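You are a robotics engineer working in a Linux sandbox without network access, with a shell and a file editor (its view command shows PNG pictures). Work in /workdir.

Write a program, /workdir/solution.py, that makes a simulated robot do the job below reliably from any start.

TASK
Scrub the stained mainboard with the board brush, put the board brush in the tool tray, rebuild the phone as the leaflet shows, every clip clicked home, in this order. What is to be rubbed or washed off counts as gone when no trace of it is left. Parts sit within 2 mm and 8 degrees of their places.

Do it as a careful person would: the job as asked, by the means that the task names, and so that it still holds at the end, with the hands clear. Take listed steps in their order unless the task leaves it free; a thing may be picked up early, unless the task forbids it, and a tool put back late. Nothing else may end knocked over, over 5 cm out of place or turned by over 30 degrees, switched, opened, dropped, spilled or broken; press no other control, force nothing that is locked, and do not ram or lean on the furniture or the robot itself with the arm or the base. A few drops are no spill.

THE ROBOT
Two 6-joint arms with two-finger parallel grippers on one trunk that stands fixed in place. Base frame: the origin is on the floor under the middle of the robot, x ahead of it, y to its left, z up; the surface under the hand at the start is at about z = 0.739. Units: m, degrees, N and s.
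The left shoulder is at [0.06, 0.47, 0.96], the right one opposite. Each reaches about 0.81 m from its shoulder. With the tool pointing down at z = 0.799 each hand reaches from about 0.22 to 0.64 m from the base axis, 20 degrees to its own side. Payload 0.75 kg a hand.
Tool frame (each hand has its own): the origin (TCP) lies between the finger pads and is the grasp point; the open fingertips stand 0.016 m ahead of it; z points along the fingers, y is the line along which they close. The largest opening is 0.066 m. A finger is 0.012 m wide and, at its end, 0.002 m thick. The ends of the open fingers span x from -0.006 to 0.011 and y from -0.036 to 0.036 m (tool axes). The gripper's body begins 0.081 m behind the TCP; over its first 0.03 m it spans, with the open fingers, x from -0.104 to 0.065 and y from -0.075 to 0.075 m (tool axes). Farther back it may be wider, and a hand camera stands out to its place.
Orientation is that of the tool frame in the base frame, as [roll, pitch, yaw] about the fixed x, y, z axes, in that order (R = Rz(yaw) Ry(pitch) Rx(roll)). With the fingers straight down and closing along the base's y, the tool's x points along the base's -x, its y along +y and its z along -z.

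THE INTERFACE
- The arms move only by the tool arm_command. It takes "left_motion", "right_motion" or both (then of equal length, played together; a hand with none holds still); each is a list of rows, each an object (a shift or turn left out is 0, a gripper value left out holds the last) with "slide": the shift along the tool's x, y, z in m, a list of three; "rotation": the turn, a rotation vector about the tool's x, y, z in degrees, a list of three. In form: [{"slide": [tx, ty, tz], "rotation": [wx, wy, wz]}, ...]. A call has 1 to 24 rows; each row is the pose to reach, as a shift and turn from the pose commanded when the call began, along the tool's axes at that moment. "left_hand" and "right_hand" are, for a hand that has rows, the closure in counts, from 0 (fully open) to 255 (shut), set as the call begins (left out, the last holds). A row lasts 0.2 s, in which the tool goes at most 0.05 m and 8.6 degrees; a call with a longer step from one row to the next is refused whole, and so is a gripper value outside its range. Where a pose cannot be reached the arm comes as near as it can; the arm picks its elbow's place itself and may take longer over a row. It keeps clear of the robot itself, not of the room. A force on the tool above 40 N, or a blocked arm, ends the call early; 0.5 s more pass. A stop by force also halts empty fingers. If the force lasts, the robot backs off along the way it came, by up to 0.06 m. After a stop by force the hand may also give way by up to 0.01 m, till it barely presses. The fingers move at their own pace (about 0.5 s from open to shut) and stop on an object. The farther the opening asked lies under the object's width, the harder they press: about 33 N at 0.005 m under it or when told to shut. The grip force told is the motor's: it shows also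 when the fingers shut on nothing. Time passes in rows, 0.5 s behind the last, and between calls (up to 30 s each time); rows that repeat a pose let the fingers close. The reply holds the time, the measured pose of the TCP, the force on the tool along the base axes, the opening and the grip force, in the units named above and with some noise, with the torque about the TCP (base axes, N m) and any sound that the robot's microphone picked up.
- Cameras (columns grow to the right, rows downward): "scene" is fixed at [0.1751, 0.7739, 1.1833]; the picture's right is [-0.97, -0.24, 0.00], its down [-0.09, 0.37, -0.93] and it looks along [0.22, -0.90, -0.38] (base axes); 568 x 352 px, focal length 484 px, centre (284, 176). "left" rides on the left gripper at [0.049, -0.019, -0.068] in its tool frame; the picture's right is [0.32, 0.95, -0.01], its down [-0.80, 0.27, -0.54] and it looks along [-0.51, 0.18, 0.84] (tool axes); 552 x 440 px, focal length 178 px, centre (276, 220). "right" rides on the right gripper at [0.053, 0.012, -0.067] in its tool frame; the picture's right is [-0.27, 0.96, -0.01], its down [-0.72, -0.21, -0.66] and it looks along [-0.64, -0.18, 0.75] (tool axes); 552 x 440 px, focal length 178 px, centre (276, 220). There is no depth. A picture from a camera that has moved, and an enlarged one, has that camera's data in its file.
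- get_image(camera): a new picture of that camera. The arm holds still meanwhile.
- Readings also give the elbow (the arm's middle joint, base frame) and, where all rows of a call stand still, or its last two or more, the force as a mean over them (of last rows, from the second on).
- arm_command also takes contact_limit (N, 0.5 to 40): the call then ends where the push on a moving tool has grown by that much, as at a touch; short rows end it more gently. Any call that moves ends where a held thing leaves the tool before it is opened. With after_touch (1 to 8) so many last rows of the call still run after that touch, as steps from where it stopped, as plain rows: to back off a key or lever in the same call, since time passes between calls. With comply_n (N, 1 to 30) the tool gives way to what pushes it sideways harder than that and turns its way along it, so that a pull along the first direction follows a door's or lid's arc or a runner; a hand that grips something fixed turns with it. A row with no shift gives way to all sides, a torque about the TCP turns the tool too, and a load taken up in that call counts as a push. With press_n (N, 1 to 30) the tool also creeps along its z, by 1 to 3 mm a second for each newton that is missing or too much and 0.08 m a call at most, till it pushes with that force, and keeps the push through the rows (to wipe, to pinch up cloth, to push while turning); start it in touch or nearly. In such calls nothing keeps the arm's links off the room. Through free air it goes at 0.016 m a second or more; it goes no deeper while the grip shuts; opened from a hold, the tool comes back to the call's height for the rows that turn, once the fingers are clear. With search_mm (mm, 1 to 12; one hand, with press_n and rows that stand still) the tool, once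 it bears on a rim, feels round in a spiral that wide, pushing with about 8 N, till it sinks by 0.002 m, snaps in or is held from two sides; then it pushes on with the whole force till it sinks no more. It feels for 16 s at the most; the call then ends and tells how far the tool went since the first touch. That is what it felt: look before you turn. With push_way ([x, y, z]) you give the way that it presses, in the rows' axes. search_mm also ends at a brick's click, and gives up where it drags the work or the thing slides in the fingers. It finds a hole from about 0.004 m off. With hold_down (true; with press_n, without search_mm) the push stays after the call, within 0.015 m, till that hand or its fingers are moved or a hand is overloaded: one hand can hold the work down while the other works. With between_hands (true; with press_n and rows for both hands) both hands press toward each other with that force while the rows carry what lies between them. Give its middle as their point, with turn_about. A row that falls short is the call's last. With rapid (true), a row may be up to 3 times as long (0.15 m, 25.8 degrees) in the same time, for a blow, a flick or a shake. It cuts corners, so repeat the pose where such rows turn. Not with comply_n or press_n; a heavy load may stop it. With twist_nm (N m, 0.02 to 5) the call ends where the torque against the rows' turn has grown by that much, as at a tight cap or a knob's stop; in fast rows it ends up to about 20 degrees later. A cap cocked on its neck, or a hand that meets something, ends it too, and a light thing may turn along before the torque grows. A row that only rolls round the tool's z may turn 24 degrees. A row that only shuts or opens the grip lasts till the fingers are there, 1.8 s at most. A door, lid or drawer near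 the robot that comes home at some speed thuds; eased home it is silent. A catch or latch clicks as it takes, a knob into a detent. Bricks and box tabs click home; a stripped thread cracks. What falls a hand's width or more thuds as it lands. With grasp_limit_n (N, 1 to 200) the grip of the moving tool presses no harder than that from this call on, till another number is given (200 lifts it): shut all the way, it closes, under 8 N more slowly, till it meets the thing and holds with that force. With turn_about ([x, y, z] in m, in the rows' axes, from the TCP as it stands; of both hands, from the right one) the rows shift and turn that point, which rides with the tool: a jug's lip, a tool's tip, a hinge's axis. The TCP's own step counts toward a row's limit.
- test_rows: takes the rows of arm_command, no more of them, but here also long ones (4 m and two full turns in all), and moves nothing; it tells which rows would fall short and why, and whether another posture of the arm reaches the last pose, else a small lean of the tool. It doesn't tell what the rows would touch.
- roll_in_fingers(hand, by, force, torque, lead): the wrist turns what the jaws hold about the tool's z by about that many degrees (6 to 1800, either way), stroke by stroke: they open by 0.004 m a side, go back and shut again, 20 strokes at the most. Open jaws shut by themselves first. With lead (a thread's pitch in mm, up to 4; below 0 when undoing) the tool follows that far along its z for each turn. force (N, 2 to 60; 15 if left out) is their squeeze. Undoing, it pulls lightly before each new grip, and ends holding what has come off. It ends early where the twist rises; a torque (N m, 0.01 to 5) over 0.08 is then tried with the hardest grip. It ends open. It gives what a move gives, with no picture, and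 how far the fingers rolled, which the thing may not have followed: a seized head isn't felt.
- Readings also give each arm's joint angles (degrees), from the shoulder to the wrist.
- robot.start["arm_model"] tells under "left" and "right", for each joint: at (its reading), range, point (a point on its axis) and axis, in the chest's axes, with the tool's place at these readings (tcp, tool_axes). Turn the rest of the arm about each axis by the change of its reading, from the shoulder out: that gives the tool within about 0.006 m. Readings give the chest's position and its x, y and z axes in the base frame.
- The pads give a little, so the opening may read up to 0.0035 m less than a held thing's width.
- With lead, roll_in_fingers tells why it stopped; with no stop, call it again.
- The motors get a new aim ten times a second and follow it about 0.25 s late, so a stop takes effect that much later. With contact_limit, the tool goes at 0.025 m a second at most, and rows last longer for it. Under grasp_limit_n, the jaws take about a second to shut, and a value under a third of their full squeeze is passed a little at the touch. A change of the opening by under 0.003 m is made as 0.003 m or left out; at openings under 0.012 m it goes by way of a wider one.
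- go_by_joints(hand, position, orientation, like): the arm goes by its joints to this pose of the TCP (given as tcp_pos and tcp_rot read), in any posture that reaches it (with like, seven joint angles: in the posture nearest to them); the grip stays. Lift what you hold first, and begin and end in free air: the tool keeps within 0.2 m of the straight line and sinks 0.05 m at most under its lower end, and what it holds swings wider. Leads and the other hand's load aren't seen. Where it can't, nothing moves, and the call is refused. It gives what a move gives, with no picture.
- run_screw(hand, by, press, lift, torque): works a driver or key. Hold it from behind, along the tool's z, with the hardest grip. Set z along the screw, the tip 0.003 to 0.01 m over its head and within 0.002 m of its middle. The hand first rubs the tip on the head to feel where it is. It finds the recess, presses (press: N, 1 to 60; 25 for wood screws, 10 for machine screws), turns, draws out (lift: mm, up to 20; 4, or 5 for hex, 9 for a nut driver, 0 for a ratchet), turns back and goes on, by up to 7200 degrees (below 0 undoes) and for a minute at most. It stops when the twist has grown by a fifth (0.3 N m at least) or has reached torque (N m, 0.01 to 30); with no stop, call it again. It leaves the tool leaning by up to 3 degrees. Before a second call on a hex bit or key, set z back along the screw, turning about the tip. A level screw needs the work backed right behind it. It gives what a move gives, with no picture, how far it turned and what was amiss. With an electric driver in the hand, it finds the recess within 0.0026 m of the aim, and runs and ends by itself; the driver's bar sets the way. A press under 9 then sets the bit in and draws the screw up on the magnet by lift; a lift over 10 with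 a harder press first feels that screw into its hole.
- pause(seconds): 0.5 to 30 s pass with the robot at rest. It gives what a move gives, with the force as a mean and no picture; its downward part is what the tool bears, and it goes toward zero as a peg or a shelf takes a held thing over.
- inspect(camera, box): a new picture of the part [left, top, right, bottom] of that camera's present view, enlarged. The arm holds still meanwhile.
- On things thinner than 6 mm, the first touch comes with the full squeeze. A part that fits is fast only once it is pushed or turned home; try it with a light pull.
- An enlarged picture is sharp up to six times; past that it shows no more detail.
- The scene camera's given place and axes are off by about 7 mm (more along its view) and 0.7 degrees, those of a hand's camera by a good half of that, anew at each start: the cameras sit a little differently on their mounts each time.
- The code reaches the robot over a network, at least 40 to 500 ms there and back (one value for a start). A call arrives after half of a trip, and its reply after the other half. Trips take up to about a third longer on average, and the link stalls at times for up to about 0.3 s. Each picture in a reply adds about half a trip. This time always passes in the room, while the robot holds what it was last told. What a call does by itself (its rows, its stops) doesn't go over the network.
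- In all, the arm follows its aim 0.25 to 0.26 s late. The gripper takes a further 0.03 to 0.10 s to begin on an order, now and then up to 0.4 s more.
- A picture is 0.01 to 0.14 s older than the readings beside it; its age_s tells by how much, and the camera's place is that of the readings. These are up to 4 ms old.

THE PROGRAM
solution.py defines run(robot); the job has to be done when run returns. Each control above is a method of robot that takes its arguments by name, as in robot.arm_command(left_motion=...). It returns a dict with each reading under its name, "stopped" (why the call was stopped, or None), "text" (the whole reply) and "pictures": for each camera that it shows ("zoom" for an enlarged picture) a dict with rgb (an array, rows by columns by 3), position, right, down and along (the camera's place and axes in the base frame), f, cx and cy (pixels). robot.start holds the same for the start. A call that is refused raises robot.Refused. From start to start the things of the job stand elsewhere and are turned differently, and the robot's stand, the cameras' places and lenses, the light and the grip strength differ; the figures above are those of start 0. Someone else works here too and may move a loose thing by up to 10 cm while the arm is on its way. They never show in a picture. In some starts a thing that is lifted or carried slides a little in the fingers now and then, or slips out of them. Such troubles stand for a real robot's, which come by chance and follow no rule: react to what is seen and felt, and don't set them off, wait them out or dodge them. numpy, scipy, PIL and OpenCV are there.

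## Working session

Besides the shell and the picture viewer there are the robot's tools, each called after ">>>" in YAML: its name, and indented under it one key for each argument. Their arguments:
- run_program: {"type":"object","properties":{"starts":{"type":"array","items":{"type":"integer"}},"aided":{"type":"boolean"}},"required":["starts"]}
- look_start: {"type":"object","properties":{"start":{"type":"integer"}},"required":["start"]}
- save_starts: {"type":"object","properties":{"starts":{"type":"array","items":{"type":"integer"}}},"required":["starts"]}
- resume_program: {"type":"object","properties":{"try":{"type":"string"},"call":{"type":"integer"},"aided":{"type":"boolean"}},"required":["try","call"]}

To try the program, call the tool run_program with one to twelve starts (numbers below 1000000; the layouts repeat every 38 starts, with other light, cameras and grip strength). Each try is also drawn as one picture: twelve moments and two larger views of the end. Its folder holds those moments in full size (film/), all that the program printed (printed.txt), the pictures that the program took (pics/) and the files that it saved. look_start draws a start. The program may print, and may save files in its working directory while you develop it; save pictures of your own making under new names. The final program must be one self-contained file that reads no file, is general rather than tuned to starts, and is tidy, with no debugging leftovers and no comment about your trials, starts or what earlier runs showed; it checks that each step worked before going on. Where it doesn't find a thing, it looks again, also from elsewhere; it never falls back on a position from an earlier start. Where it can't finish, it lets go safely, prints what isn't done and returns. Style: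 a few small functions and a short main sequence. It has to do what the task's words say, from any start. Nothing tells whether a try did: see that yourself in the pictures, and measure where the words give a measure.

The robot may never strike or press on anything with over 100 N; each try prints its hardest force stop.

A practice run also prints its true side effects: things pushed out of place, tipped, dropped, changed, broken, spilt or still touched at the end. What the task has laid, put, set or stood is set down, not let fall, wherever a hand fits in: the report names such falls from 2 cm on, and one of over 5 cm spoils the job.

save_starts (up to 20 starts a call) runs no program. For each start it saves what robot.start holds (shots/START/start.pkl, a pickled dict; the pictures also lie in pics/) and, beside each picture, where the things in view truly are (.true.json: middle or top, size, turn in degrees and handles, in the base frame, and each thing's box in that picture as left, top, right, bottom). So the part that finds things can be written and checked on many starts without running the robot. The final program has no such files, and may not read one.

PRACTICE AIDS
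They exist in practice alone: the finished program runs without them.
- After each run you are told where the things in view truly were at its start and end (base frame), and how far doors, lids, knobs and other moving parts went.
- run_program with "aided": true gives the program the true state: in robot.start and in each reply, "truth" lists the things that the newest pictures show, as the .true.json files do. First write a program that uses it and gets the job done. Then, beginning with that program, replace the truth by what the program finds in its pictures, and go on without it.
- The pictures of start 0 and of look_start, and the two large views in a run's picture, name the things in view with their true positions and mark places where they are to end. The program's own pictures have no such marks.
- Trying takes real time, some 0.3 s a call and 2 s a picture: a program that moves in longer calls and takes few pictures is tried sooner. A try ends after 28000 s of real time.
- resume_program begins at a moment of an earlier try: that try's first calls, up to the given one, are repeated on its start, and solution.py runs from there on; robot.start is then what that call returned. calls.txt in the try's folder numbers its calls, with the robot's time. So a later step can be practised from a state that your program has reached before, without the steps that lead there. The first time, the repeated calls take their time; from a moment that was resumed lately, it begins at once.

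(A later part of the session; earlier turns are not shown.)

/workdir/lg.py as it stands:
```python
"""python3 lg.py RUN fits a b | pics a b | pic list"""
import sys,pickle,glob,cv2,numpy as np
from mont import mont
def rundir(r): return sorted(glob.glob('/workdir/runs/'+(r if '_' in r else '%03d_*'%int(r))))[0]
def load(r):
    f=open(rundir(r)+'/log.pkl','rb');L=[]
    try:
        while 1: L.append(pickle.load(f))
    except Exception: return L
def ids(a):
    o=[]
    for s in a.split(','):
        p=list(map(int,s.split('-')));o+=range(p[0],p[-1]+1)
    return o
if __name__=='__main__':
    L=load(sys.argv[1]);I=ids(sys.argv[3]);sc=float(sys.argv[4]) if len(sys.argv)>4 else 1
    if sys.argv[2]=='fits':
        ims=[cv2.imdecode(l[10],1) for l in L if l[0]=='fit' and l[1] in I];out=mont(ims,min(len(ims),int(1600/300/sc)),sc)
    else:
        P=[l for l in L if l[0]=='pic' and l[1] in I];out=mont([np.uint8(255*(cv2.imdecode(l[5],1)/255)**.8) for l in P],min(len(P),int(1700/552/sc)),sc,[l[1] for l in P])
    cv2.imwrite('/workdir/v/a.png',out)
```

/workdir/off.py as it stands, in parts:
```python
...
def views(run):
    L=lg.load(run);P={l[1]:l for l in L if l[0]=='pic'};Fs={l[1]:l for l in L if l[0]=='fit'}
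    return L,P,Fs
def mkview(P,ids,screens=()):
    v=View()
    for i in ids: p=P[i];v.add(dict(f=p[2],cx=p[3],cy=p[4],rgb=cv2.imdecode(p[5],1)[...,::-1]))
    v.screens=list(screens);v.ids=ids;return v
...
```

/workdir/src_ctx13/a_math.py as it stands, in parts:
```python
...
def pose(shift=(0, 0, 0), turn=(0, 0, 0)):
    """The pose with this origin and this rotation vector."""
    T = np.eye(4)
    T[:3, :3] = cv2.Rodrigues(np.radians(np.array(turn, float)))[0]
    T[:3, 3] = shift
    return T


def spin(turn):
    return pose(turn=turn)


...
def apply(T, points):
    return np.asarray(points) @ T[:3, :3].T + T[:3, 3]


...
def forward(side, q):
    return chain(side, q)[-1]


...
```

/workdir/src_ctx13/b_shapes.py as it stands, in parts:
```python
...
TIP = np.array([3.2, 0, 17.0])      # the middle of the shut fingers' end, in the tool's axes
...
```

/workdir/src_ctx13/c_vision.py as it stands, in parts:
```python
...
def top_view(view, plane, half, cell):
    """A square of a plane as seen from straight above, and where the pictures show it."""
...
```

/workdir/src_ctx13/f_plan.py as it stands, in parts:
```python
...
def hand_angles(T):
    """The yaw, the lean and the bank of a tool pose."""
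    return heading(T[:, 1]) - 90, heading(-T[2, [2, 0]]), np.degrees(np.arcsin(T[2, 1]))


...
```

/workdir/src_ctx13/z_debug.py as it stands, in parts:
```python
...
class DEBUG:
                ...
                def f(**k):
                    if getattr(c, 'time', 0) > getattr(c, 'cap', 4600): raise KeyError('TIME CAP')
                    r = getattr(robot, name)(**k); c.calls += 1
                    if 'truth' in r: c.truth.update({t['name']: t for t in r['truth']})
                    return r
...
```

```bash
cd /workdir; cat src/b_shapes.py; cat off.py
```

```text
# ------------------------------------------------------------------ shapes
# A thing is a list of prisms: (outline, or outline and holes; foot; top; colour).
# A foot of None is a flat face, a colour of None is shiny metal.

def rect(x0, x1, y0, y1, radius=0):
    if not radius:
        return np.array([[x1, y1], [x0, y1], [x0, y0], [x1, y0]], float)
    a = np.radians(np.arange(4)[:, None] * 90 + np.linspace(0, 90, 5))
    centres = rect(x0 + radius, x1 - radius, y0 + radius, y1 - radius)
    return (centres[:, None] + radius * np.stack([np.cos(a), np.sin(a)], -1)).reshape(-1, 2)


def box(length, width, x=0, y=0, radius=0):
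    return rect(x - length / 2, x + length / 2, y - width / 2, y + width / 2, radius)


def disc(diameter, x=0, y=0):
    a = np.arange(32) * np.pi / 16
    return np.stack([x + diameter / 2 * np.cos(a), y + diameter / 2 * np.sin(a)], -1)


def polygon(*numbers):
    return np.array(numbers, float).reshape(-1, 2)


def rings(outline):
    return outline if isinstance(outline, list) else [outline]


def moved(prisms, T):
    return [([ring @ T[:2, :2].T + T[:2, 3] for ring in rings(outline)], None if foot is None else foot + T[2, 3],
             top + T[2, 3], colour) for outline, foot, top, colour in prisms]


class Shape:
    """Points along the edges of some prisms, and a height map that tells which of them an eye sees."""
    CELL = 0.07

    def __init__(self, prisms):
        self.prisms = prisms = sorted(prisms, key=lambda prism: prism[2])
        extent = np.ptp(np.concatenate([rings(prism[0])[0] for prism in prisms]), axis=0).max()
        self.step = np.clip(extent / 60, 0.5, 1.5)
        traces = [self.trace(ring, foot, top) for outline, foot, top, _ in prisms for ring in rings(outline)]
        self.points, self.ways = np.hsplit(np.concatenate(traces), 2)
        self.low, self.high = self.points.min(0), self.points.max(0)
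        self.labels = np.zeros(self.cell(self.high + 1).astype(int)[::-1], np.uint8)
        for label, prism in enumerate(prisms, 1):
            cv2.fillPoly(self.labels, [np.int32(self.cell(ring) * 16) for ring in rings(prism[0])], label, shift=4)
        self.tops = np.array([-1e3] + [prism[2] for prism in prisms])
        self.colours = np.log(12 + np.array([np.full(3, np.nan if c is None else c, float)
                                             for c in [None] + [prism[3] for prism in prisms]]))
        self.face = np.median(self.tops[self.labels[::4, ::4][self.labels[::4, ::4] > 0]])
        self.radius = norm(self.points - self.face * Z, axis=1).max()
        self.hull = np.r_[self.points[::3], self.points[::3] * [1, 1, 0]]

    def trace(self, ring, foot, top):
        """Rows of point and direction along the edges of one wall."""
        sides = np.roll(ring, -1, 0) - ring
        ends, ways = np.cumsum(norm(sides, axis=1)), unit(sides)
        along = np.arange(self.step / 2, ends[-1], self.step)
        i = np.searchsorted(ends, along)
        flat = ring[i] + sides[i] + ways[i] * (along - ends[i])[:, None]
        rows = [np.c_[flat, np.full(len(i), z), ways[i], np.zeros(len(i))] for z in (top, foot) if z is not None]
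        if foot is not None:
            rows += [[[*corner, z, *Z]] for corner in ring[::1 + len(ring) // 20]
                     for z in np.arange(foot + self.step, top - self.step / 2, self.step)]
        return np.concatenate(rows)

    def cell(self, points):
        return (points[..., :2] - self.low[:2] + 1) / self.CELL

    def label(self, points):
        i = (self.cell(points) + 0.5).astype(int)
        rows, columns = self.labels.shape
        return self.labels[i[..., 1].clip(0, rows - 1), i[..., 0].clip(0, columns - 1)]

    def clearance(self, points, margin):
        """How far the lowest of these points is above the shape, were they this far off to any side."""
        tops = np.max([self.tops[self.label(points[..., :2] + shift)] for shift in disc(2 * margin)[::4]], 0)
        return (points[..., 2] - tops).min(-1)

    def corners(self, least=5):
        low, high = np.minimum(self.low, -least), np.maximum(self.high, least)
        return np.c_[rect(low[0], high[0], low[1], high[1]), np.zeros(4)]

    def cast(self, eye, points):
        """For the rays through these points: the prism hit, whether on its side, and how far before the point."""
        axis = np.argmax(abs(eye) * [1, 1, max(2, self.radius / 4)])
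        levels = np.arange(self.low[axis] - 0.25, self.high[axis] + 0.5, 0.25)
        levels = np.union1d(levels, self.tops[1:] if axis == 2 else [])[::-1 if eye[axis] > 0 else 1]
        rays, rows = unit(points - eye), np.arange(len(points))
        depth = (levels - points[:, [axis]]) / rays[:, [axis]]
        samples = points[:, None] + rays[:, None] * depth[..., None]
        labels, z = self.label(samples), samples[..., 2]
        hit = (self.low[2] < z + 1e-4) & (z - 1e-4 < self.tops[labels])
        k = hit.argmax(1)
        label, before = np.where(hit.any(1), labels[rows, k], 0), z[rows, k - 1]
        side = (self.low[2] < before + 1e-4) & (before - 1e-4 < self.tops[label])
        return np.where(before + 1e-4 < self.low[2], label > 0, label), side, np.where(label > 0, -depth[rows, k], -1e3)

    def edges(self, eye):
        """The edge points that the eye sees, their directions and the change of colour across them."""
        across = 0.17 * unit(np.cross(self.points - eye, self.ways))
        (a, side_a, near_a), (b, side_b, near_b) = (self.cast(eye, self.points + s * across) for s in (-1, 1))
        distinct = np.where(side_a & side_b, abs(near_a - near_b) > 1, (a != b) | (side_a != side_b))
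        seen = distinct & (abs(np.maximum(near_a, near_b)) < 0.8) & (np.minimum(near_a, near_b) < 0.2)
        return self.points[seen], self.ways[seen], (self.colours[b] - self.colours[a])[seen]

    def drawing(self, cell, background, attitude):
        """Its colours and its area from above when it is turned so, with the middle of its face in the middle."""
        n = int(self.radius / cell) + 4
        steps = (np.arange(-3 * n, 3 * n) + 0.5) * cell / 3
        points = (np.stack(np.meshgrid(steps, steps), -1) @ attitude[:2, :3] + self.face * Z).reshape(-1, 3)
        label, side = self.cast(1e4 * attitude[2, :3], points)[:2] if tilt(attitude) else (self.label(points), False)
        palette = np.c_[np.exp(self.colours), np.ones(len(self.colours))]
        palette[np.isnan(palette[:, 0]), :3] = 0.8 * background
        palette[0, :3], palette[0, 3] = background, 0
        fine = np.float32(palette)[label]
        fine[side] *= [0.7, 0.7, 0.7, 1]
        return cv2.resize(fine.reshape(6 * n, 6 * n, 4), (2 * n, 2 * n), interpolation=cv2.INTER_AREA)


TIP = np.array([3.2, 0, 17.0])      # the middle of the shut fingers' end, in the tool's axes
TIP_WIDTH = 11.6                    # as far as touching goes
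BLADE_END = TIP + [[5, 1.6, 0], [5, 0, 0], [-5, 0, 0], [-5, 1.6, 0]]
BLADE_TAPER = np.array([[.202, .437, -1], [.123, .089, -1], [-.328, .086, -1], [-.25, .437, -1]])


class Fingers:
    """The outline of the two finger blades at one opening."""
    step, radius = 1.0, np.inf

    def __init__(self, opening):
        self.opening = opening

    def blades(self, length):
        corners = np.r_[BLADE_END, BLADE_END + length * BLADE_TAPER] + self.opening / 2 * Y
        return [corners, corners * [1, -1, 1]]

    def outline(self):
        """Points all round the ends of the blades."""
        rims = np.array([blade[4:] for length in range(0, 12) for blade in self.blades(length)])
        return np.linspace(rims, np.roll(rims, 1, 1), 6).reshape(-1, 3)

    def edges(self, eye):
        points, ways = [], []
        for corners in self.blades(16):
            for a, b in corners[[[0, 4], [0, 1], [1, 5], [1, 2], [2, 6]]]:
                side = (corners - eye) @ unit(np.cross(a - eye, b - a))
                if side.min() > -0.05 or side.max() < 0.05:
                    for along in np.arange(0.8, norm(b - a) - 0.6, self.step):
                        points.append(a + along * unit(b - a))
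                        ways.append(-np.sign(side.sum()) * unit(b - a))
        return np.array(points), np.array(ways), np.ones((len(points), 3))


# --------------------------------------------------------------- the phone
# Each part's axes are those of the phone once it is in: x from the cameras to the charging port.

BLACK, DARK, GREY, PLATE, TRAY_WHITE, WHITE = 25, 48, 130, 170, 215, 245
TEAL, GREEN, BLUE = (35, 85, 105), (40, 110, 65), (55, 90, 170)
GOLD, ORANGE, COPPER = (190, 160, 60), (210, 125, 55), (170, 115, 55)
FLOOR = 3.4         # the inside of the frame, over the top of the jig
JIG, POST, TRAY = 20.0, 13.0, 4.0   # heights over the table

JIG_TOP = [(box(193.3, 109.3, radius=1), None, -0.1, 70)] + [prism for corner in rect(-1, 1, -1, 1) for prism in (
    (disc(5.9, 89, 47) * corner, None, 0.9, PLATE),
    (polygon(61, 36, 77, 36, 77, 20, 82, 20, 82, 41, 61, 41) * corner, -0.1, 6.5, COPPER))]

FRAME = (
    [(box(147, 65, radius=3.5), None, FLOOR, GREY), ([box(152, 70, radius=6), box(147, 65, radius=3.5)], None, 8.8, DARK),
     (rect(-52, -32, -22, 6), None, FLOOR + .02, ORANGE),
     (rect(-20, 46, -19, -9), None, FLOOR + .02, WHITE), (rect(-20, 46, 17, 27), None, FLOOR + .02, WHITE)]
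    + [([box(length + 2, width + 2, x, y), box(length, width, x, y)], FLOOR, FLOOR + 1.8, 35)
       for length, width, x, y in ((14, 14, -63.5, 22), (12, 12, -48, 22), (9, 9, -67, 6.5),
                                   (8.5, 15, -67, -8), (11, 11, -67, -24))]
    + [(rect(*rib), FLOOR, FLOOR + 2.4, 35)
       for rib in ((-60.3, -59.3, -32.5, 12.8), (-25.55, -24.55, -25, 32.5), (51, 52, -25, 32.5),
                   (-25, 51, -25, -24), (52, 73.5, 3.5, 4.5))])


def camera(width, body, barrel, height, lens, colour):
    return [(box(width, width), 0, body, colour), (disc(barrel), body, height, DARK),
            (disc(lens), None, height + .02, 36)]


def capped(outline, height, colour, cap, cap_colour):
    return [(outline, 0, height, colour), (cap, None, height + .02, cap_colour)]


PRISMS = {
    "selfie camera": camera(7.72, 2.6, 5.8, 4.7, 3.64, DARK),
    "coin motor": capped(disc(9.68), 3.55, None, disc(7.5), BLUE),
    "earpiece": capped(box(7.4, 13.8, radius=.5), 3.5, DARK, box(4.45, 10.05), PLATE),
    "wide camera": camera(10.75, 4.4, 8.75, 6.3, 5.15, GOLD),
    "main camera": camera(12.7, 4.5, 10.3, 6.6, 6.15, None),
    "stained mainboard": [
        (polygon(3.65, 32.2, -10.45, 32.2, -10.45, 13.3, -29.35, 13.3, -29.35, -32.2, 29.35, -32.2, 29.35, -25.2,
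                 3.65, -25.2), None, 2.1, TEAL),
        (box(10.5, 15, -3.6, 22.4), None, 3.3, PLATE), (box(12.8, 12.8, -19.7, -22.2), None, 3.3, PLATE),
        (box(11.85, 3.95, -20.2, 9), None, 3.15, GOLD), (box(5.5, 4.75, 25.05, -28.7), 2.1, 3.3, DARK)],
    "loudspeaker": capped(box(20, 26.6, radius=3), 4.45, DARK, box(13.1, 18.1), PLATE),
    "charging board": [
        (box(19.85, 34.85, radius=3), None, 2, GREEN), (box(5.05, 6, -5.5, 10.95), None, 2.9, GOLD),
        (box(6.1, 4.6, -5.5, -13.75), 2, 2.85, DARK), (box(7.4, 8.6, 6.05, 10.5, 1), 2, 3.5, PLATE)],
    "flat battery": capped(box(74.6, 55.4, radius=.5), 4.9, DARK, rect(-37.3, -30.45, -27.7, 27.7), GOLD),
    "link ribbon": [(box(54.3, 6), None, 1.35, ORANGE)] + [(box(5.9, 6, x), 0, 1.55, None) for x in (-30.1, 30.1)],
    "board shield": [
        (polygon(16.2, 29.85, 2.6, 29.85, 2.6, 12.95, -16.2, 12.95, -16.2, -29.85, 16.2, -29.85), 0, 1, WHITE),
        ([disc(13.95, 6.3), disc(12.55, 6.3)], None, 1.3, DARK)]
    + [(box(2, .55, x, y), None, 1.3, DARK) for x, y in ((12.9, 26.9), (12.9, -26.9), (-12.7, -26.9), (-12.7, 10))],
    "fingerprint sensor": capped(disc(11.4), 1.7, None, disc(10.05), BLUE),
    "back cover": [([box(150.6, 69.6, radius=6), rect(-69.95, -41.1, 14.8, 28.9, 1), disc(13, -35.4)],
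                    None, 1.6, BLUE)],
    "camera bezel": [(box(33.95, 19, radius=4), 0.2, 1.65, DARK)]
    + [prism for x in (-8, 8) for prism in ((disc(11.2, x), None, 2, PLATE), (disc(8.25, x), None, 2.1, BLACK))],
}

BRUSH_PLAN = [np.r_[side, side[::-1] * [1, -1]] for side in (
    polygon(89.4, 1.5, 88, 3.3, 85, 4.8, 78, 5.8, 70, 5.8, 63, 5, 59, 3.1, 50, 3, 35, 3.4),
    polygon(35, 3.4, 20, 4.5, 12, 5.8, 4, 6.6, -12, 5.8, -30, 6.7),
    polygon(-30, 6.7, -47, 7.3, -60, 7.1, -75, 6.4, -85, 5, -89.3, 2.2))]
BRUSH_PROFILE = polygon(-89.4, 6.5, -85, 7.9, -70, 9.8, -50, 11.4, -11, 13.4, 2, 15.2, 45, 15.9, 80, 15.3, 89.4, 14,
                        89.4, 12, 85, 11, 45, 11.2, 30, 10.2, 15, 8, 3, 5.3, -12, 4.7, -50, .9, -70, -.2, -85, 0,
                        -89.4, 2) - [0, 9]
BRUSH_SIDES = {     # by how far it has rolled
    0: [(part, None, top, ORANGE) for part, top in zip(BRUSH_PLAN, (13.5, 10.6, 7.6))]
    + [(rect(-70.5, -11, -4.2, 4.2, 1), None, 13, WHITE)],
    180: [(part, None, 6, ORANGE) for part in BRUSH_PLAN] + [(rect(64, 88, -4.5, 4.5, 3), None, 14, PLATE)],
    **{90 * side: [(BRUSH_PROFILE * [1, -side], None, 7.5, ORANGE), (rect(64, 88, -9, 2) * [1, -side], None, 10, PLATE)]
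       for side in (-1, 1)}}
PRISMS["board brush"] = BRUSH_SIDES[0]
BRISTLES = pose(75 * X, -3 * Y)     # their ends, in the brush's axes
BOARD_MIDDLE = np.array([-12.5, -8.5, 3.1])
"""offline helpers: rebuild views from a run's log"""
from solution import *
import lg,sys
def views(run):
    L=lg.load(run);P={l[1]:l for l in L if l[0]=='pic'};Fs={l[1]:l for l in L if l[0]=='fit'}
    return L,P,Fs
def mkview(P,ids,screens=()):
    v=View()
    for i in ids: p=P[i];v.add(dict(f=p[2],cx=p[3],cy=p[4],rgb=cv2.imdecode(p[5],1)[...,::-1]))
    v.screens=list(screens);v.ids=ids;return v
import glob
def bench(run):
    """the bench after the survey, with its scans' pictures, and the truth"""
    L,P,Fs=views(run);sc=[l for l in L if l[0]=='scans'][0]
    b=DEBUG.restore(None,sorted(glob.glob(lg.rundir(run)+'/ck*.pkl'),key=lambda f:int(f.split('ck')[-1][:-4]))[0])[0]
    return b,P,sc[1],sc[2]
def eye_of(b,p):
    A=[a for a in b.arms if a.side==p[6]][0];return A.pose_at(p[7])@A.mount
def true_pose(b,truth,n):
    def tp(t): return pose(np.r_[(t.get('centre') or t['top'])[:2],t['foot_top_z'][0] if 'foot_top_z' in t else t['top'][2]-.004]*1000,t['yaw']*Z)
    return level(b.phone.pose)@inv(tp(truth['phone frame']))@tp(truth[n])
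def ck(run,k):
    for f in sorted(glob.glob(lg.rundir(run)+'/ck*.pkl'),key=lambda f:int(f.split('ck')[-1][:-4])):
        b,kk=DEBUG.restore(None,f)
        if kk==k: return b
```

```bash
cd /workdir; for r in 040 041; do timeout 100 python3 -u t30.py $r finger | cut -c1-190; done
```

```text
112 2131 fingerprint sensor 10.9 of 11. lean-1 D feel -0.15 low 0.09 y0.3 mv 0.4 -0.2 0.1 L -1.8 -0.6 ok
77 2182 fingerprint sensor 11.2 of 11. lean26 D feel -0.24 low -0.21 y0.3 mv 0.0 -0.3 -0.5 L -0.4 -0.3 ok
77 2275 fingerprint sensor 10.8 of 11. lean20 D feel  low 0.07 y0.2 mv 0.3 -0.7 0.0 L -1.4 -0.8 +3 left the tool; the commanded p
77 2311 fingerprint sensor 10.8 of 11. lean21 D feel  low 0.13 y0.1 mv -0.1 0.1 0.0 L -1.2 -1.0 ok
79 2909 fingerprint sensor 10.8 of 11. lean35 D feel 0.68 low 0.14 y-0.2 mv -0.7 0.8 -0.4 L -1.2 -0.7 ok
80 2327 fingerprint sensor 11.0 of 11. lean25 D feel 0.18 low -0.06 y-0.4 mv 0.6 -0.2 0.1 L -1.0 -0.3 ok
81 4013 fingerprint sensor 11.0 of 11. lean32 D feel -0.01 low -0.12 y-0.5 mv -1.5 -0.6 -0.3 L -1.2 -0.2 ok
86 2686 fingerprint sensor 10.9 of 11. lean20 D feel 0.32 low -0.03 y0.9 mv 0.9 -0.5 1.2 L -2.0 -0.7 ok
87 2188 fingerprint sensor 11.2 of 11. lean19 D feel 0.11 low 0.18 y-0.0 mv 0.6 -0.6 0.3 L -1.0 -0.7 ok
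89 2950 fingerprint sensor 0.3 of 11.6 lean32 D feel -0.57 low -0.19 y-0.1 mv 1.0 0.1 3.5 L -2.6 -0.2 +0 the fingers missed the fingerp
89 2985 fingerprint sensor 10.7 of 11. lean-31 D feel -0.98 low -0.05 y0.6 mv 2.3 -0.4 -2.4 L -0.3 -1.0 ok
90 2485 fingerprint sensor 11.0 of 11. lean34 D feel 0.11 low 0.00 y0.4 mv 0.0 -0.1 -1.1 L -0.6 -0.8 ok
96 2726 fingerprint sensor 10.9 of 11. lean10 D feel 0.12 low -0.06 y0.0 mv 0.7 -0.7 -0.2 L -0.3 -0.4 ok
97 7691 fingerprint sensor 0.0 of 11.6 lean35 D feel 0.33 low 0.25 y-0.9 mv 2.2 0.4 4.4 L -2.6 -0.5 +0 the fingers missed the fingerp
97 7725 fingerprint sensor 10.7 of 11. lean35 D feel 0.40 low 0.09 y-0.2 mv -0.1 0.8 -0.1 L -1.4 -0.6 +2 left the tool; the commanded p
97 7759 fingerprint sensor 11.0 of 11. lean34 D feel 0.46 low 0.04 y-0.3 mv 0.5 0.4 -1.0 L -0.4 -0.6 ok
1056 659 fingerprint sensor 10.9 of 11. lean10 D feel -0.39 low 0.27 y-0.6 mv 0.3 -0.0 0.1 L -0.9 -0.3 ok
1056 708 fingerprint sensor 0.0 of 11.6 lean15 D feel 1.87 low 0.07 y-0.1 mv 0.0 0.4 0.0 L 0.0 0.0 +0 the fingers missed the fingerp
1056 746 fingerprint sensor 10.9 of 11. lean11 D feel 0.04 low -0.07 y0.7 mv 0.6 0.7 -0.5 L 0.1 -0.4 ok
1056 784 fingerprint sensor 10.9 of 11. lean5 D feel 0.83 low -1.09 y2.2 mv 1.0 -0.6 -0.1 L -0.4 0.1 ok
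1058 697 fingerprint sensor 10.9 of 11. lean11 D feel 0.56 low 0.19 y-0.4 mv 0.1 0.5 0.0 L -0.2 -0.3 +2 left the tool; the commanded p
118 502 fingerprint sensor 11.1 of 11. lean25 D feel -0.04 low 0.23 y-0.1 mv 0.3 0.4 0.2 L -2.0 -0.3 ok
119 643 fingerprint sensor 11.1 of 11. lean30 D feel -0.15 low 0.30 y-0.6 mv 0.9 0.1 0.5 L -1.2 -0.4 ok
128 478 fingerprint sensor 10.8 of 11. lean35 D feel 0.00 low -0.09 y0.5 mv -0.1 0.6 -0.1 L -1.5 -0.4 +2 left the tool; the commanded p
128 510 fingerprint sensor 10.9 of 11. lean-35 D feel 0.89 low 0.05 y-1.0 mv -0.3 -0.2 0.1 L -0.4 -0.4 ok
129 481 fingerprint sensor 11.1 of 11. lean20 D feel -0.17 low -0.08 y0.2 mv 2.0 2.6 0.8 L -1.1 -0.4 ok
131 501 fingerprint sensor 11.1 of 11. lean15 D feel -0.28 low 0.15 y-0.3 mv 0.4 0.1 -0.1 L -0.3 -0.6 ok
135 687 fingerprint sensor 0.0 of 11.6 lean35 D feel 0.93 low -0.23 y-0.2 mv 1.4 -0.1 3.0 L -2.7 -0.5 +0 the fingers missed the fingerp
135 736 fingerprint sensor 11.1 of 11. lean35 D feel 0.53 low 0.04 y-1.3 mv 1.3 -0.9 -2.3 L -0.2 -0.7 ok
150 443 fingerprint sensor 11.0 of 11. lean0 D feel -0.10 low 0.38 y-0.0 mv 0.5 0.0 -0.0 L -0.3 -0.3 ok
```

```bash
cd /workdir; cat t30.py | head -40; cat t20.py; grep -n "SHUT fingerprint" runs/041*135*/log.txt
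```

```text
"""all picks of a run: python3 t30.py RUNprefix [name] [bad]"""
from off import *
import sys,re,glob
for d in sorted(glob.glob('runs/'+sys.argv[1]+'*')):
    L=lg.load(d[5:]);M={l[1]:l for l in L if l[0]=='move'};ks=sorted(M)
    lines=[(int(re.match(r'\[(\d+)',l)[1]),l.split('] ',1)[1].strip()) for l in open(d+'/log.txt') if re.match(r'\[\d+ \d+s\]',l)]
    for i,(n,l) in enumerate(lines):
        if l.startswith('plan'): plan=l;feel=''
        if l.startswith('FEEL'): feel=re.search(r'(-?\d+\.\d+) lean',l)[1]
        if l.startswith('before'): low=re.search(r'low (\S+)',l)[1];bv=np.array(re.search(r'\[(.*?)\]',l)[1].split(),float)
        if l.startswith('SHUT'):
            if len(sys.argv)>2 and not re.search(sys.argv[2],l): continue
            a,b=M[ks[ks.index(n)-1]],M[n];u=spin(hand_angles(a[6])[0]*Z)[:3,:3]
            mv=(apply(b[6],TIP)-apply(a[6],TIP))@u
            out='ok'
            for n2,l2 in lines[i:]:
                if l2.startswith('TROUBLE'): out='+%d '%(n2-n)+re.sub(r'stopped in row \d+ \(\w+ hand\): the held thing ','',l2[8:])[:30];break
                if l2.startswith(('MISFIT','INSPECT','CHECKP')): break
            if len(sys.argv)>3 and out=='ok': continue
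            print(d.split('start')[1],n,l[5:].replace(' camera','').replace('board ','')[:30],'lean%d'%round(hand_angles(a[6])[1]),'S' if 'STOP' in plan else 'D','feel',feel,'low',low,'y%.1f'%bv[1],'mv',*['%.1f'%v for v in mv],'L %.1f %.1f'%tuple((a[3]-a[4])[1:3]),out)
"""moves: tip relative to first (radial, tangential, z), lead, force"""
from off import *
import sys
L=lg.load(sys.argv[1]);I=lg.ids(sys.argv[2]);p0=None;last=-9
for l in L:
    if l[0]=='move' and l[1] in I:
        _,n,side,cmd,q,F,T,t,M,o,sq=l;tip=apply(T,TIP)
        if n>last+6: p0=tip;u=spin(heading(tip-SHOULDER[side])*Z)[:3,:3];print('--',side,np.round(tip,1),np.round(hand_angles(T)),np.round(q))
        last=n
        print(n,*['%.1f'%v for v in (tip-p0)@u],'| lead',*['%.1f'%v for v in cmd-q],'| F',*['%.0f'%v for v in F@u],'| %.1f'%o)
190:[687 1012s] SHUT fingerprint sensor 0.0 of 11.6
202:[736 1083s] SHUT fingerprint sensor 11.1 of 11.6
```

```bash
cd /workdir; timeout 100 python3 -u t20.py 041_start135 678-688; timeout 100 python3 -u t20.py 041_start135 728-739;  timeout 100 python3 -u t20.py 041_start128 470-481; timeout 100 python3 -u t20.py 041_start129 473-484
```

```text
-- right [440.3 112.5 743. ] [54. 35. -0.] [59. 64. 48. -6. 32.  3.]
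678 0.0 0.0 0.0 | lead -0.0 -0.9 -0.4 0.2 -0.3 -0.1 | F -16 -0 2 | 25.9
679 2.0 0.5 4.1 | lead -0.0 -2.8 -0.5 -0.0 0.1 -0.2 | F 12 0 -6 | 25.9
680 1.2 0.1 3.5 | lead 0.0 -2.8 -0.5 -0.2 -0.1 -0.1 | F 10 1 -7 | 25.9
681 0.2 -0.0 2.8 | lead 0.0 -2.9 -0.5 -0.0 -0.5 -0.2 | F 3 -0 -6 | 25.9
682 3.8 0.2 10.6 | lead 0.0 -2.4 -0.5 0.0 -0.1 -0.3 | F 20 1 -7 | 25.9
683 2.2 -0.4 6.9 | lead -0.0 -0.5 -0.5 0.3 -0.0 -0.5 | F 2 -0 3 | 25.9
684 1.3 -0.1 4.4 | lead -0.0 -0.7 -0.5 0.4 -0.2 -0.4 | F -7 -0 3 | 25.9
685 1.4 -0.1 4.5 | lead 0.0 -2.8 -0.5 0.1 -0.2 -0.4 | F 3 -0 -6 | 25.9
686 1.6 -0.2 5.3 | lead 0.0 -2.7 -0.5 0.2 -0.2 -0.4 | F 10 -0 -7 | 25.9
687 3.0 -0.4 8.3 | lead 0.0 -1.5 -0.3 0.1 -0.2 -0.3 | F 7 -0 -1 | 0.0
688 3.6 -1.1 8.6 | lead -0.0 -1.6 -0.5 0.4 0.1 -0.3 | F 15 -1 -2 | 5.9
-- left [433.4 109.3 749.2] [-148.   35.    0.] [  31.   60.   55.   33.   86. -127.]
728 0.0 0.0 0.0 | lead 0.1 -1.4 -0.1 0.4 -0.4 -0.5 | F -1 -0 0 | 23.5
729 -1.5 -1.2 -3.7 | lead 0.1 -0.6 -0.5 0.3 0.1 -0.1 | F -14 -4 4 | 23.5
730 0.4 -0.9 -0.0 | lead 0.0 -2.2 -0.4 0.2 0.0 -0.3 | F 17 4 -6 | 23.5
731 0.7 -0.5 -0.5 | lead 0.1 -0.3 -0.5 0.2 0.3 -0.1 | F 4 2 3 | 23.5
732 -0.6 -1.2 -1.9 | lead 0.1 -0.3 -0.7 0.2 0.4 -0.0 | F 5 1 2 | 23.5
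733 -0.9 -1.4 -2.4 | lead 0.1 -2.3 -0.6 0.0 0.1 -0.1 | F 10 3 -6 | 23.5
734 0.3 -0.3 -0.3 | lead 0.0 -1.9 -0.9 0.2 0.5 -0.0 | F 12 2 -6 | 23.5
735 -0.7 -1.0 -1.1 | lead 0.0 -0.2 -0.7 0.3 0.3 0.1 | F 4 -0 4 | 23.5
736 -1.8 -2.1 -3.5 | lead 0.0 -1.3 -0.7 -0.1 0.4 0.2 | F 4 0 0 | 11.1
739 -5.0 -3.2 15.3 | lead 0.0 -2.0 -0.4 0.0 0.2 0.5 | F 14 3 -5 | 10.8
-- left [483.2 107.8 742.5] [-119.   35.    0.] [  30.   57.   62.   35.   67. -107.]
470 0.0 0.0 0.0 | lead 0.0 -0.3 -0.4 -0.0 -0.1 0.0 | F -13 -3 6 | 24.0
471 0.0 0.4 10.2 | lead 0.0 -2.5 0.1 0.1 -0.2 0.1 | F 11 2 -7 | 23.8
474 -1.7 -1.7 5.7 | lead -0.0 -0.6 -0.6 0.5 0.2 0.3 | F -12 -4 4 | 23.8
475 -1.0 -1.8 7.7 | lead -0.0 -2.7 -0.2 0.6 -0.2 -0.0 | F -0 -0 -6 | 23.8
476 -0.9 -1.9 9.0 | lead 0.0 -2.6 -0.3 0.5 -0.3 -0.1 | F -0 -0 -5 | 23.8
477 0.1 -1.6 9.0 | lead -0.0 -1.5 -0.4 0.4 -0.0 -0.1 | F -1 -0 -2 | 23.8
478 0.7 -1.4 8.9 | lead -0.0 -1.5 -0.4 0.1 0.1 -0.0 | F 8 1 1 | 10.8
480 1.0 -1.4 21.4 | lead 0.0 0.0 0.0 0.0 0.0 0.0 | F -8 -2 2 | 0.0
481 3.3 -0.8 23.9 | lead 0.0 -1.5 0.1 0.2 -0.2 0.1 | F -1 -1 -4 | 6.0
-- left [406.1 132.8 753. ] [-30.  20.   0.] [ 47.  33. 105. -14.  24.  25.]
473 0.0 0.0 0.0 | lead 0.0 0.3 -0.0 -0.1 0.2 0.1 | F -4 -0 8 | 25.7
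474 0.1 0.0 0.0 | lead 0.0 -0.3 -0.3 -0.2 0.0 0.3 | F -2 -1 6 | 25.7
475 -1.4 -0.1 7.4 | lead -0.0 -1.9 -0.6 -0.2 -0.1 -0.2 | F 0 -1 -7 | 25.7
478 1.1 -0.2 8.3 | lead 0.0 -1.0 -0.4 -0.9 -0.5 0.9 | F -1 0 -0 | 25.7
479 2.2 -0.6 8.6 | lead -0.0 -1.3 -0.4 -0.9 -0.2 0.9 | F 1 0 -2 | 25.7
480 2.9 0.7 8.9 | lead -0.0 -1.1 -0.4 -0.2 -0.1 0.6 | F 3 -1 -1 | 25.7
481 4.2 3.7 9.7 | lead 0.3 -1.0 -0.4 0.1 0.3 0.2 | F 7 0 0 | 11.1
484 3.8 4.4 28.9 | lead -0.0 -1.8 -0.8 0.2 -0.1 -0.3 | F 0 1 -6 | 11.1
```

```bash
cd /workdir; cat > t42.py <<'E'
"""creep after a move: fused q at following pictures vs q at the end of the move, by shoulder lead"""
from off import *
import glob
R=[]
for d in sorted(glob.glob('runs/041*')):
    L=lg.load(d[5:]);m=None;pm=None
    for l in L:
        if l[0]=='move': pm=m if m else pm;m=l;k=0
        elif l[0]=='pic' and m and l[6]==m[2] and pm:
            k+=1
            if k==1 and abs(m[4]-pm[4]).max()<1.2 and m[4][1]>45:
                dz=(apply(forward(m[2],l[7]),TIP)-apply(forward(m[2],m[4]),TIP))
                R.append(((m[3]-m[4])[1],dz[2],norm(dz[:2]),m[4][1],(m[4]-pm[4])[1]))
R=np.array(R)
for a,b in zip([-4,-2.7,-2.4,-2,-1,-.6,-.3],[-2.7,-2.4,-2,-1,-.6,-.3,1]):
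    s=R[(R[:,0]>a)&(R[:,0]<=b)];print(a,b,len(s),np.percentile(s[:,1],[0,10,50,90,100]) if len(s) else '')
E
timeout 120 python3 -u t42.py
cat > t43.py <<'E'
"""tip movement in the SHUT call by the lead before"""
from off import *
import glob,re
R=[]
for d in sorted(glob.glob('runs/041*')):
    L=lg.load(d[5:]);M={l[1]:l for l in L if l[0]=='move'};ks=sorted(M)
    for l in open(d+'/log.txt'):
        if '] SHUT' in l:
            n=int(re.match(r'\[(\d+)',l)[1]);a,b=M[ks[ks.index(n)-1]],M[n];p=M[ks[ks.index(n)-2]];u=spin(hand_angles(a[6])[0]*Z)[:3,:3]
            mv=(apply(b[6],TIP)-apply(a[6],TIP))@u
            if abs(mv[2])>.6: print(d[-5:],n,l.split('SHUT')[1].strip()[:30],mv,'lead',(a[3]-a[4])[1:3],(b[3]-b[4])[1:3],'dq',(b[4]-a[4]),'prev',(a[4]-p[4])[1:3],'q',a[4][1].round())
            R.append(mv)
R=np.array(R);print(len(R),R.std(0),np.median(abs(R),0))
E
timeout 120 python3 -u t43.py
```

```text
-4 -2.7 1 [0.1 0.1 0.1 0.1 0.1]
-2.7 -2.4 14 [-0.14 -0.04  0.1   0.98  2.67]
-2.4 -2 9 [-0.37 -0.19  0.02  0.37  1.05]
-2 -1 81 [-0.22 -0.12 -0.02  0.11  0.24]
-1 -0.6 11 [-1.56 -0.94 -0.01  0.07  0.73]
-0.6 -0.3 30 [-2.31 -0.36 -0.06  0.06  0.26]
-0.3 1 31 [-0.37 -0.1  -0.03  0.09  0.22]
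t1051 629 board brush 11.5 of 12.0 [0.72 0.65 1.2 ] lead [-1.84 -0.3 ] [-0.94 -0.3 ] dq [ 0.   -0.16 -0.01 -0.11 -0.07 -0.  ] prev [-0.21 -0.01] q 32.0
t1051 831 board brush 11.1 of 12.0 [0.62 0.2  1.01] lead [-1.88 -0.33] [-1.04 -0.24] dq [ 0.04 -0.1  -0.08 -0.05  0.09  0.03] prev [-0.25  0.01] q 35.0
t1053 470 camera bezel 0.0 of 19.0 [0.03 3.23 2.24] lead [ 0.56 -0.21] [-0.84 -0.11] dq [-0.11 -0.18 -0.11 -0.12 -0.39 -0.01] prev [0. 0.] q 43.0
t1053 788 earpiece 13.3 of 13.8 [-0.57 -0.52 -2.11] lead [-0.46 -0.5 ] [-1.67 -0.42] dq [ 0.02  0.19 -0.   -0.09  0.    0.01] prev [-0.02  0.08] q 55.0
t1053 1019 earpiece 6.4 of 7.4 [0.55 0.18 0.67] lead [-2.06 -0.38] [-1.17 -0.33] dq [ 0.   -0.03 -0.    0.22  0.02 -0.39] prev [-0.19  0.04] q 47.0
t1056 298 selfie camera 7.0 of 7.8 [ 0.15  0.25 -0.78] lead [-0.26 -0.26] [-1.12 -0.2 ] dq [-0.05  0.09 -0.01  0.   -0.08  0.01] prev [0.07 0.03] q 42.0
rt118 674 back cover 13.5 of 33.4 [ 0.83 -0.19 -2.31] lead [-2.24 -0.46] [-1.37 -0.96] dq [ 0.   -0.02  0.51 -0.02 -0.58  0.09] prev [-0.37  0.01] q 62.0
rt119 1032 back cover 48.1 of 49.4 [ 0.53 -0.54 -1.11] lead [-0.37 -0.47] [-0.   -0.11] dq [ 0.06  0.17 -0.02 -0.1  -0.3   0.39] prev [0.19 0.03] q 51.0
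rt128 739 back cover 0.0 of 33.4 [ 2.42 -1.34  2.27] lead [0. 0.] [-1.1  0. ] dq [-0.06 -0.02 -0.32 -0.38 -0.09  0.19] prev [0.   0.03] q 49.0
rt128 838 back cover 31.6 of 33.4 [-1.32 -0.59 -1.73] lead [-0.19 -0.65] [-1.37 -0.44] dq [-0.02  0.1   0.05 -0.31  0.19  0.18] prev [0.06 0.26] q 47.0
rt129 481 fingerprint sensor 11.1 of 11. [1.98 2.59 0.79] lead [-1.05 -0.4 ] [-1.01 -0.4 ] dq [-0.34 -0.04 -0.   -0.28 -0.31  0.02] prev [0. 0.] q 32.0
rt129 599 back cover 48.1 of 49.4 [-0.14 -0.9   1.07] lead [-2.35 -0.46] [-1.31 -0.5 ] dq [ 0.01 -0.15  0.06 -0.1  -0.2   0.1 ] prev [-0.16  0.03] q 65.0
rt129 801 camera bezel 18.1 of 19.0 [0.25 0.68 1.15] lead [-2.23 -0.39] [-1.17 -0.36] dq [-0.   -0.14 -0.   -0.04 -0.07  0.07] prev [-0.07  0.03] q 56.0
rt131 789 back cover 19.2 of 49.4 [1.9  1.25 4.66] lead [-2.46 -0.41] [-0.98 -0.49] dq [-0.16 -0.49  0.1   0.01 -0.13  0.01] prev [-0.17  0.02] q 55.0
rt131 942 camera bezel 33.3 of 33.9 [-1.3   0.72 -1.2 ] lead [-0.44 -0.23] [-1.47 -0.47] dq [ 0.03 -0.    0.23  0.1   0.02 -0.01] prev [ 0.02 -0.01] q 57.0
rt135 687 fingerprint sensor 0.0 of 11.6 [ 1.4  -0.13  2.96] lead [-2.74 -0.48] [-1.51 -0.28] dq [-0.   -0.14 -0.19 -0.11  0.02  0.19] prev [-0.07  0.01] q 64.0
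rt135 736 fingerprint sensor 11.1 of 11. [ 1.31 -0.86 -2.33] lead [-0.17 -0.69] [-1.34 -0.72] dq [ 0.03  0.09  0.41  0.19 -0.3  -0.1 ] prev [-0.07  0.37] q 59.0
rt150 204 stained mainboard 32.0 of 33.0 [ 1.37 -0.55  0.78] lead [-1.44 -0.24] [-0.76 -0.15] dq [-0.01 -0.07 -0.1  -0.   -0.11 -0.3 ] prev [-0.07 -0.01] q 20.0
rt150 301 board shield 31.9 of 32.4 [-0.03  0.04 -0.88] lead [-1.44 -0.39] [-1.47 -0.5 ] dq [-0.03  0.03  0.11  0.06 -0.19  0.07] prev [-0.03  0.  ] q 58.0
rt150 560 back cover 48.1 of 49.4 [-0.27  1.22 -0.71] lead [-0.49 -0.41] [-1.56 -0.57] dq [ 0.02 -0.    0.13  0.01  0.14 -0.01] prev [ 0.21 -0.03] q 60.0
rt150 1163 camera bezel 18.2 of 19.0 [ 0.16 -1.41  0.65] lead [-2.26 -0.43] [-1.09 -0.49] dq [-0.02 -0.11  0.09 -0.09 -0.4   0.02] prev [-0.26  0.03] q 49.0
119 [0.63 1.02 0.79] [0.34 0.44 0.14]
```

```bash
cd /workdir; sed -i "s/'y%.1f'%bv\[1\]/'x%.1f y%.1f'%tuple(bv[:2])/" t30.py; for r in 040 041; do timeout 100 python3 -u t30.py $r selfie | cut -c1-150 | awk '{c[$1]++; if (c[$1]<=4) print}'; done
```

```text
112 383 selfie 7.0 of 7.8 lean11 D feel 0.32 low 0.49 x0.3 y0.8 mv -0.0 -0.0 -0.0 L -1.2 -0.4 ok
76 335 selfie 0.6 of 7.8 lean15 D feel 0.96 low 1.06 x0.4 y-0.3 mv 3.3 0.3 5.6 L -2.4 -0.5 +0 the fingers missed the selfie 
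76 363 selfie 7.2 of 7.8 lean16 D feel 0.86 low 1.24 x-0.2 y-0.1 mv 0.6 0.3 -0.5 L -0.6 -0.5 ok
77 355 selfie 7.2 of 7.8 lean20 D feel 0.55 low 1.34 x-0.0 y0.0 mv 0.4 0.4 -0.0 L -0.5 -0.4 +5 left the tool; the commanded p
79 663 selfie 6.9 of 7.8 lean11 S feel 0.12 low 0.70 x-0.2 y0.2 mv -2.2 0.1 -1.5 L -0.5 -0.5 ok
79 700 selfie 6.9 of 7.8 lean36 D feel 1.51 low 0.65 x-0.2 y0.0 mv -0.5 1.2 -0.2 L -1.7 -0.4 ok
80 412 selfie 6.8 of 7.8 lean25 D feel -0.01 low 0.80 x-0.5 y-0.6 mv 0.4 0.6 0.2 L -1.4 -0.4 ok
81 351 selfie 6.8 of 7.8 lean25 D feel 0.84 low 1.02 x-0.5 y-0.1 mv 0.7 0.1 0.2 L -1.4 -0.4 ok
81 578 selfie 6.8 of 7.8 lean26 S feel  low 2.53 x0.7 y-0.2 mv 0.4 -0.8 -0.1 L -0.2 -0.6 ok
81 618 selfie 6.8 of 7.8 lean20 D feel 0.16 low 0.99 x0.2 y0.2 mv 0.1 -1.4 -0.0 L -0.1 -0.5 ok
86 368 selfie 6.7 of 7.8 lean20 D feel 0.74 low 0.80 x0.8 y0.1 mv 1.7 -0.9 0.7 L -1.3 -0.4 +5 left the tool; the commanded p
86 420 selfie 5.5 of 7.8 lean20 D feel 2.75 low 0.69 x-0.3 y0.4 mv -0.2 0.1 -0.1 L -1.5 -0.4 +2 left the tool; the commanded p
86 458 selfie 6.9 of 7.8 lean-35 D feel 0.17 low 0.56 x-0.6 y0.6 mv -1.0 -0.2 2.2 L -2.3 -0.4 ok
87 704 selfie 6.8 of 7.8 lean15 D feel 0.23 low 0.75 x-0.1 y-0.1 mv -0.5 -0.3 -2.2 L -0.4 -0.5 ok
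89 664 selfie 6.7 of 7.8 lean20 S feel 0.99 low 1.32 x-0.3 y-0.4 mv -0.6 1.1 -0.4 L -1.4 -0.5 ok
89 697 selfie 7.0 of 7.8 lean19 D feel 1.32 low 1.32 x0.2 y-0.2 mv -0.2 -0.0 -0.1 L -1.4 -0.5 ok
90 360 selfie 7.0 of 7.8 lean30 D feel 0.60 low 1.17 x0.1 y0.5 mv 0.7 -0.5 0.2 L -0.4 -0.5 ok
90 633 selfie 6.8 of 7.8 lean34 D feel  low 1.71 x-1.2 y-0.8 mv 0.0 -0.0 0.1 L -0.5 -0.4 ok
96 415 selfie 7.0 of 7.8 lean9 D feel 0.84 low 0.89 x0.0 y0.9 mv 0.6 -0.9 0.0 L -1.4 -0.4 ok
96 722 selfie 6.7 of 7.8 lean20 D feel  low 1.13 x0.3 y-0.1 mv 0.9 0.1 0.6 L -0.5 -0.4 +2 left the tool; the commanded p
96 766 selfie 6.6 of 7.8 lean-11 D feel  low 1.13 x-1.3 y-0.6 mv -4.0 -0.1 0.2 L -0.0 -0.5 +128 stopped in row 1 (left hand): 
96 937 selfie 7.0 of 7.8 lean-30 S feel  low 2.81 x0.2 y0.3 mv 1.6 -0.8 1.9 L -1.5 -0.4 ok
97 1210 selfie 5.5 of 7.8 lean5 S feel 0.76 low 0.63 x0.8 y-0.0 mv 2.2 -0.6 2.8 L -2.5 -0.4 +0 the fingers missed the selfie 
97 1245 selfie 7.0 of 7.8 lean5 S feel 0.66 low 0.98 x0.4 y-0.1 mv 1.0 0.1 0.0 L -1.5 -0.4 ok
97 1283 selfie 7.0 of 7.8 lean0 S feel 0.24 low 0.55 x-0.5 y0.4 mv -0.3 -0.1 0.0 L -1.1 -0.3 +3 left the tool; the commanded p
97 1320 selfie 7.0 of 7.8 lean20 S feel  low 3.35 x-1.0 y0.1 mv -0.6 -0.2 -0.2 L -1.1 -0.3 ok
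1056 207 selfie 7.0 of 7.8 lean10 D feel -0.18 low 1.31 x0.5 y-0.1 mv -0.9 -1.3 -0.0 L -2.1 -0.4 ok
1056 254 selfie 7.0 of 7.8 lean-36 S feel -0.17 low 1.86 x-0.2 y-0.5 mv -0.4 -0.1 0.2 L -0.3 -0.4 ok
1056 298 selfie 7.0 of 7.8 lean50 S feel 0.23 low 1.47 x0.5 y0.3 mv 0.2 0.2 -0.8 L -0.3 -0.3 ok
1056 343 selfie 7.0 of 7.8 lean5 S feel  low 2.47 x-0.2 y-0.4 mv 0.3 0.2 0.0 L -0.3 -0.2 ok
1058 562 selfie 7.0 of 7.8 lean15 D feel 0.58 low 0.86 x0.2 y-0.1 mv 0.4 0.6 0.0 L -1.2 -0.3 ok
1058 601 selfie 6.9 of 7.8 lean15 D feel 0.46 low 1.03 x-0.2 y-0.2 mv 0.0 -0.2 0.0 L -1.4 -0.4 ok
1058 641 selfie 7.0 of 7.8 lean15 D feel 0.37 low 0.90 x-0.3 y-0.1 mv 0.1 0.2 0.1 L -0.4 -0.4 ok
```

```bash
cd /workdir; grep -h "INSPECT.*fingerprint" runs/041*128*/log.txt | cut -c1-170; grep -h "INSPECT.*fingerprint" runs/041*1058*/log.txt | head -5| cut -c1-170; cat > t44.py <<'E'
"""top views of INSPECT records at post height: t44.py RUN_startN:id ..."""
from off import *
out=[]
for a in sys.argv[1:]:
    r,i=a.split(':');L,P,F=views(r);f=F[int(i)]
    for ids,sc,e in zip(f[3],f[4],f[5]):
        v=mkview(P,ids);im,_=top_view(v,inv(e)@pose([*f[6][:2],f[-1]+13]),20,.125)
        im=np.uint8(255*((im[::-1,:,::-1]-12).clip(0,255)/255)**2).copy()
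        for k in range(0,320,40): cv2.line(im,(k,0),(k,6),(0,0,255))
        out.append(im)
out+=[0*out[0]]*(-len(out)%4)
cv2.imwrite('v/a.png',np.vstack([np.hstack(out[k:k+4]) for k in range(0,len(out),4)]))
E
```

```text
[443 741s] INSPECT 73 fingerprint sensor h280 score 1.49 like 0.91 [486.6 109.1   8.7] off 1 tilt 6 yaw -1 true [481. 108.] 0 -87.0
[449 752s] INSPECT 74 fingerprint sensor h50 score 1.67 like 0.89 [483.8 109.7  10.9] off 3 tilt 0 yaw 1 true [481. 108.] 0 -87.0
[489 819s] INSPECT 80 fingerprint sensor h50 score 1.58 like 0.84 [478.3  98.7   1.6] off 11 tilt 0 yaw 4 true [475.  98.] 0 -63.0
[662 956s] INSPECT 97 fingerprint sensor h280 score 1.44 like 0.85 [402.5 224.8  11.2] off 1 tilt 10 yaw 0 true [403. 228.] 0 -84.0
[668 966s] INSPECT 98 fingerprint sensor h50 score 1.62 like 0.9 [400.9 226.2  13.1] off 2 tilt 1 yaw -3 true [403. 228.] 0 -84.0
[708 1019s] INSPECT 104 fingerprint sensor h50 score 0.94 like 0.66 [399.6 223.2  -3.6] off 3 tilt 38 yaw 102 true [403. 228.] 0 -84.0
[719 1049s] INSPECT 105 fingerprint sensor h50 score 1.05 like 0.66 [705.9  23.4  -2.4] off 6 tilt 40 yaw 82 true [403. 228.] 0 -84.0
[735 1074s] INSPECT 106 fingerprint sensor h50 score 1.14 like 0.71 [711.5  48.9  -1.4] off 26 tilt 44 yaw 56 true [403. 228.] 0 -84.0
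```

```bash
cd /workdir; timeout 100 python3 -u t44.py 041_start128:74 041_start128:80 041_start1058:98 041_start1058:104
```

```text
(no output)
```

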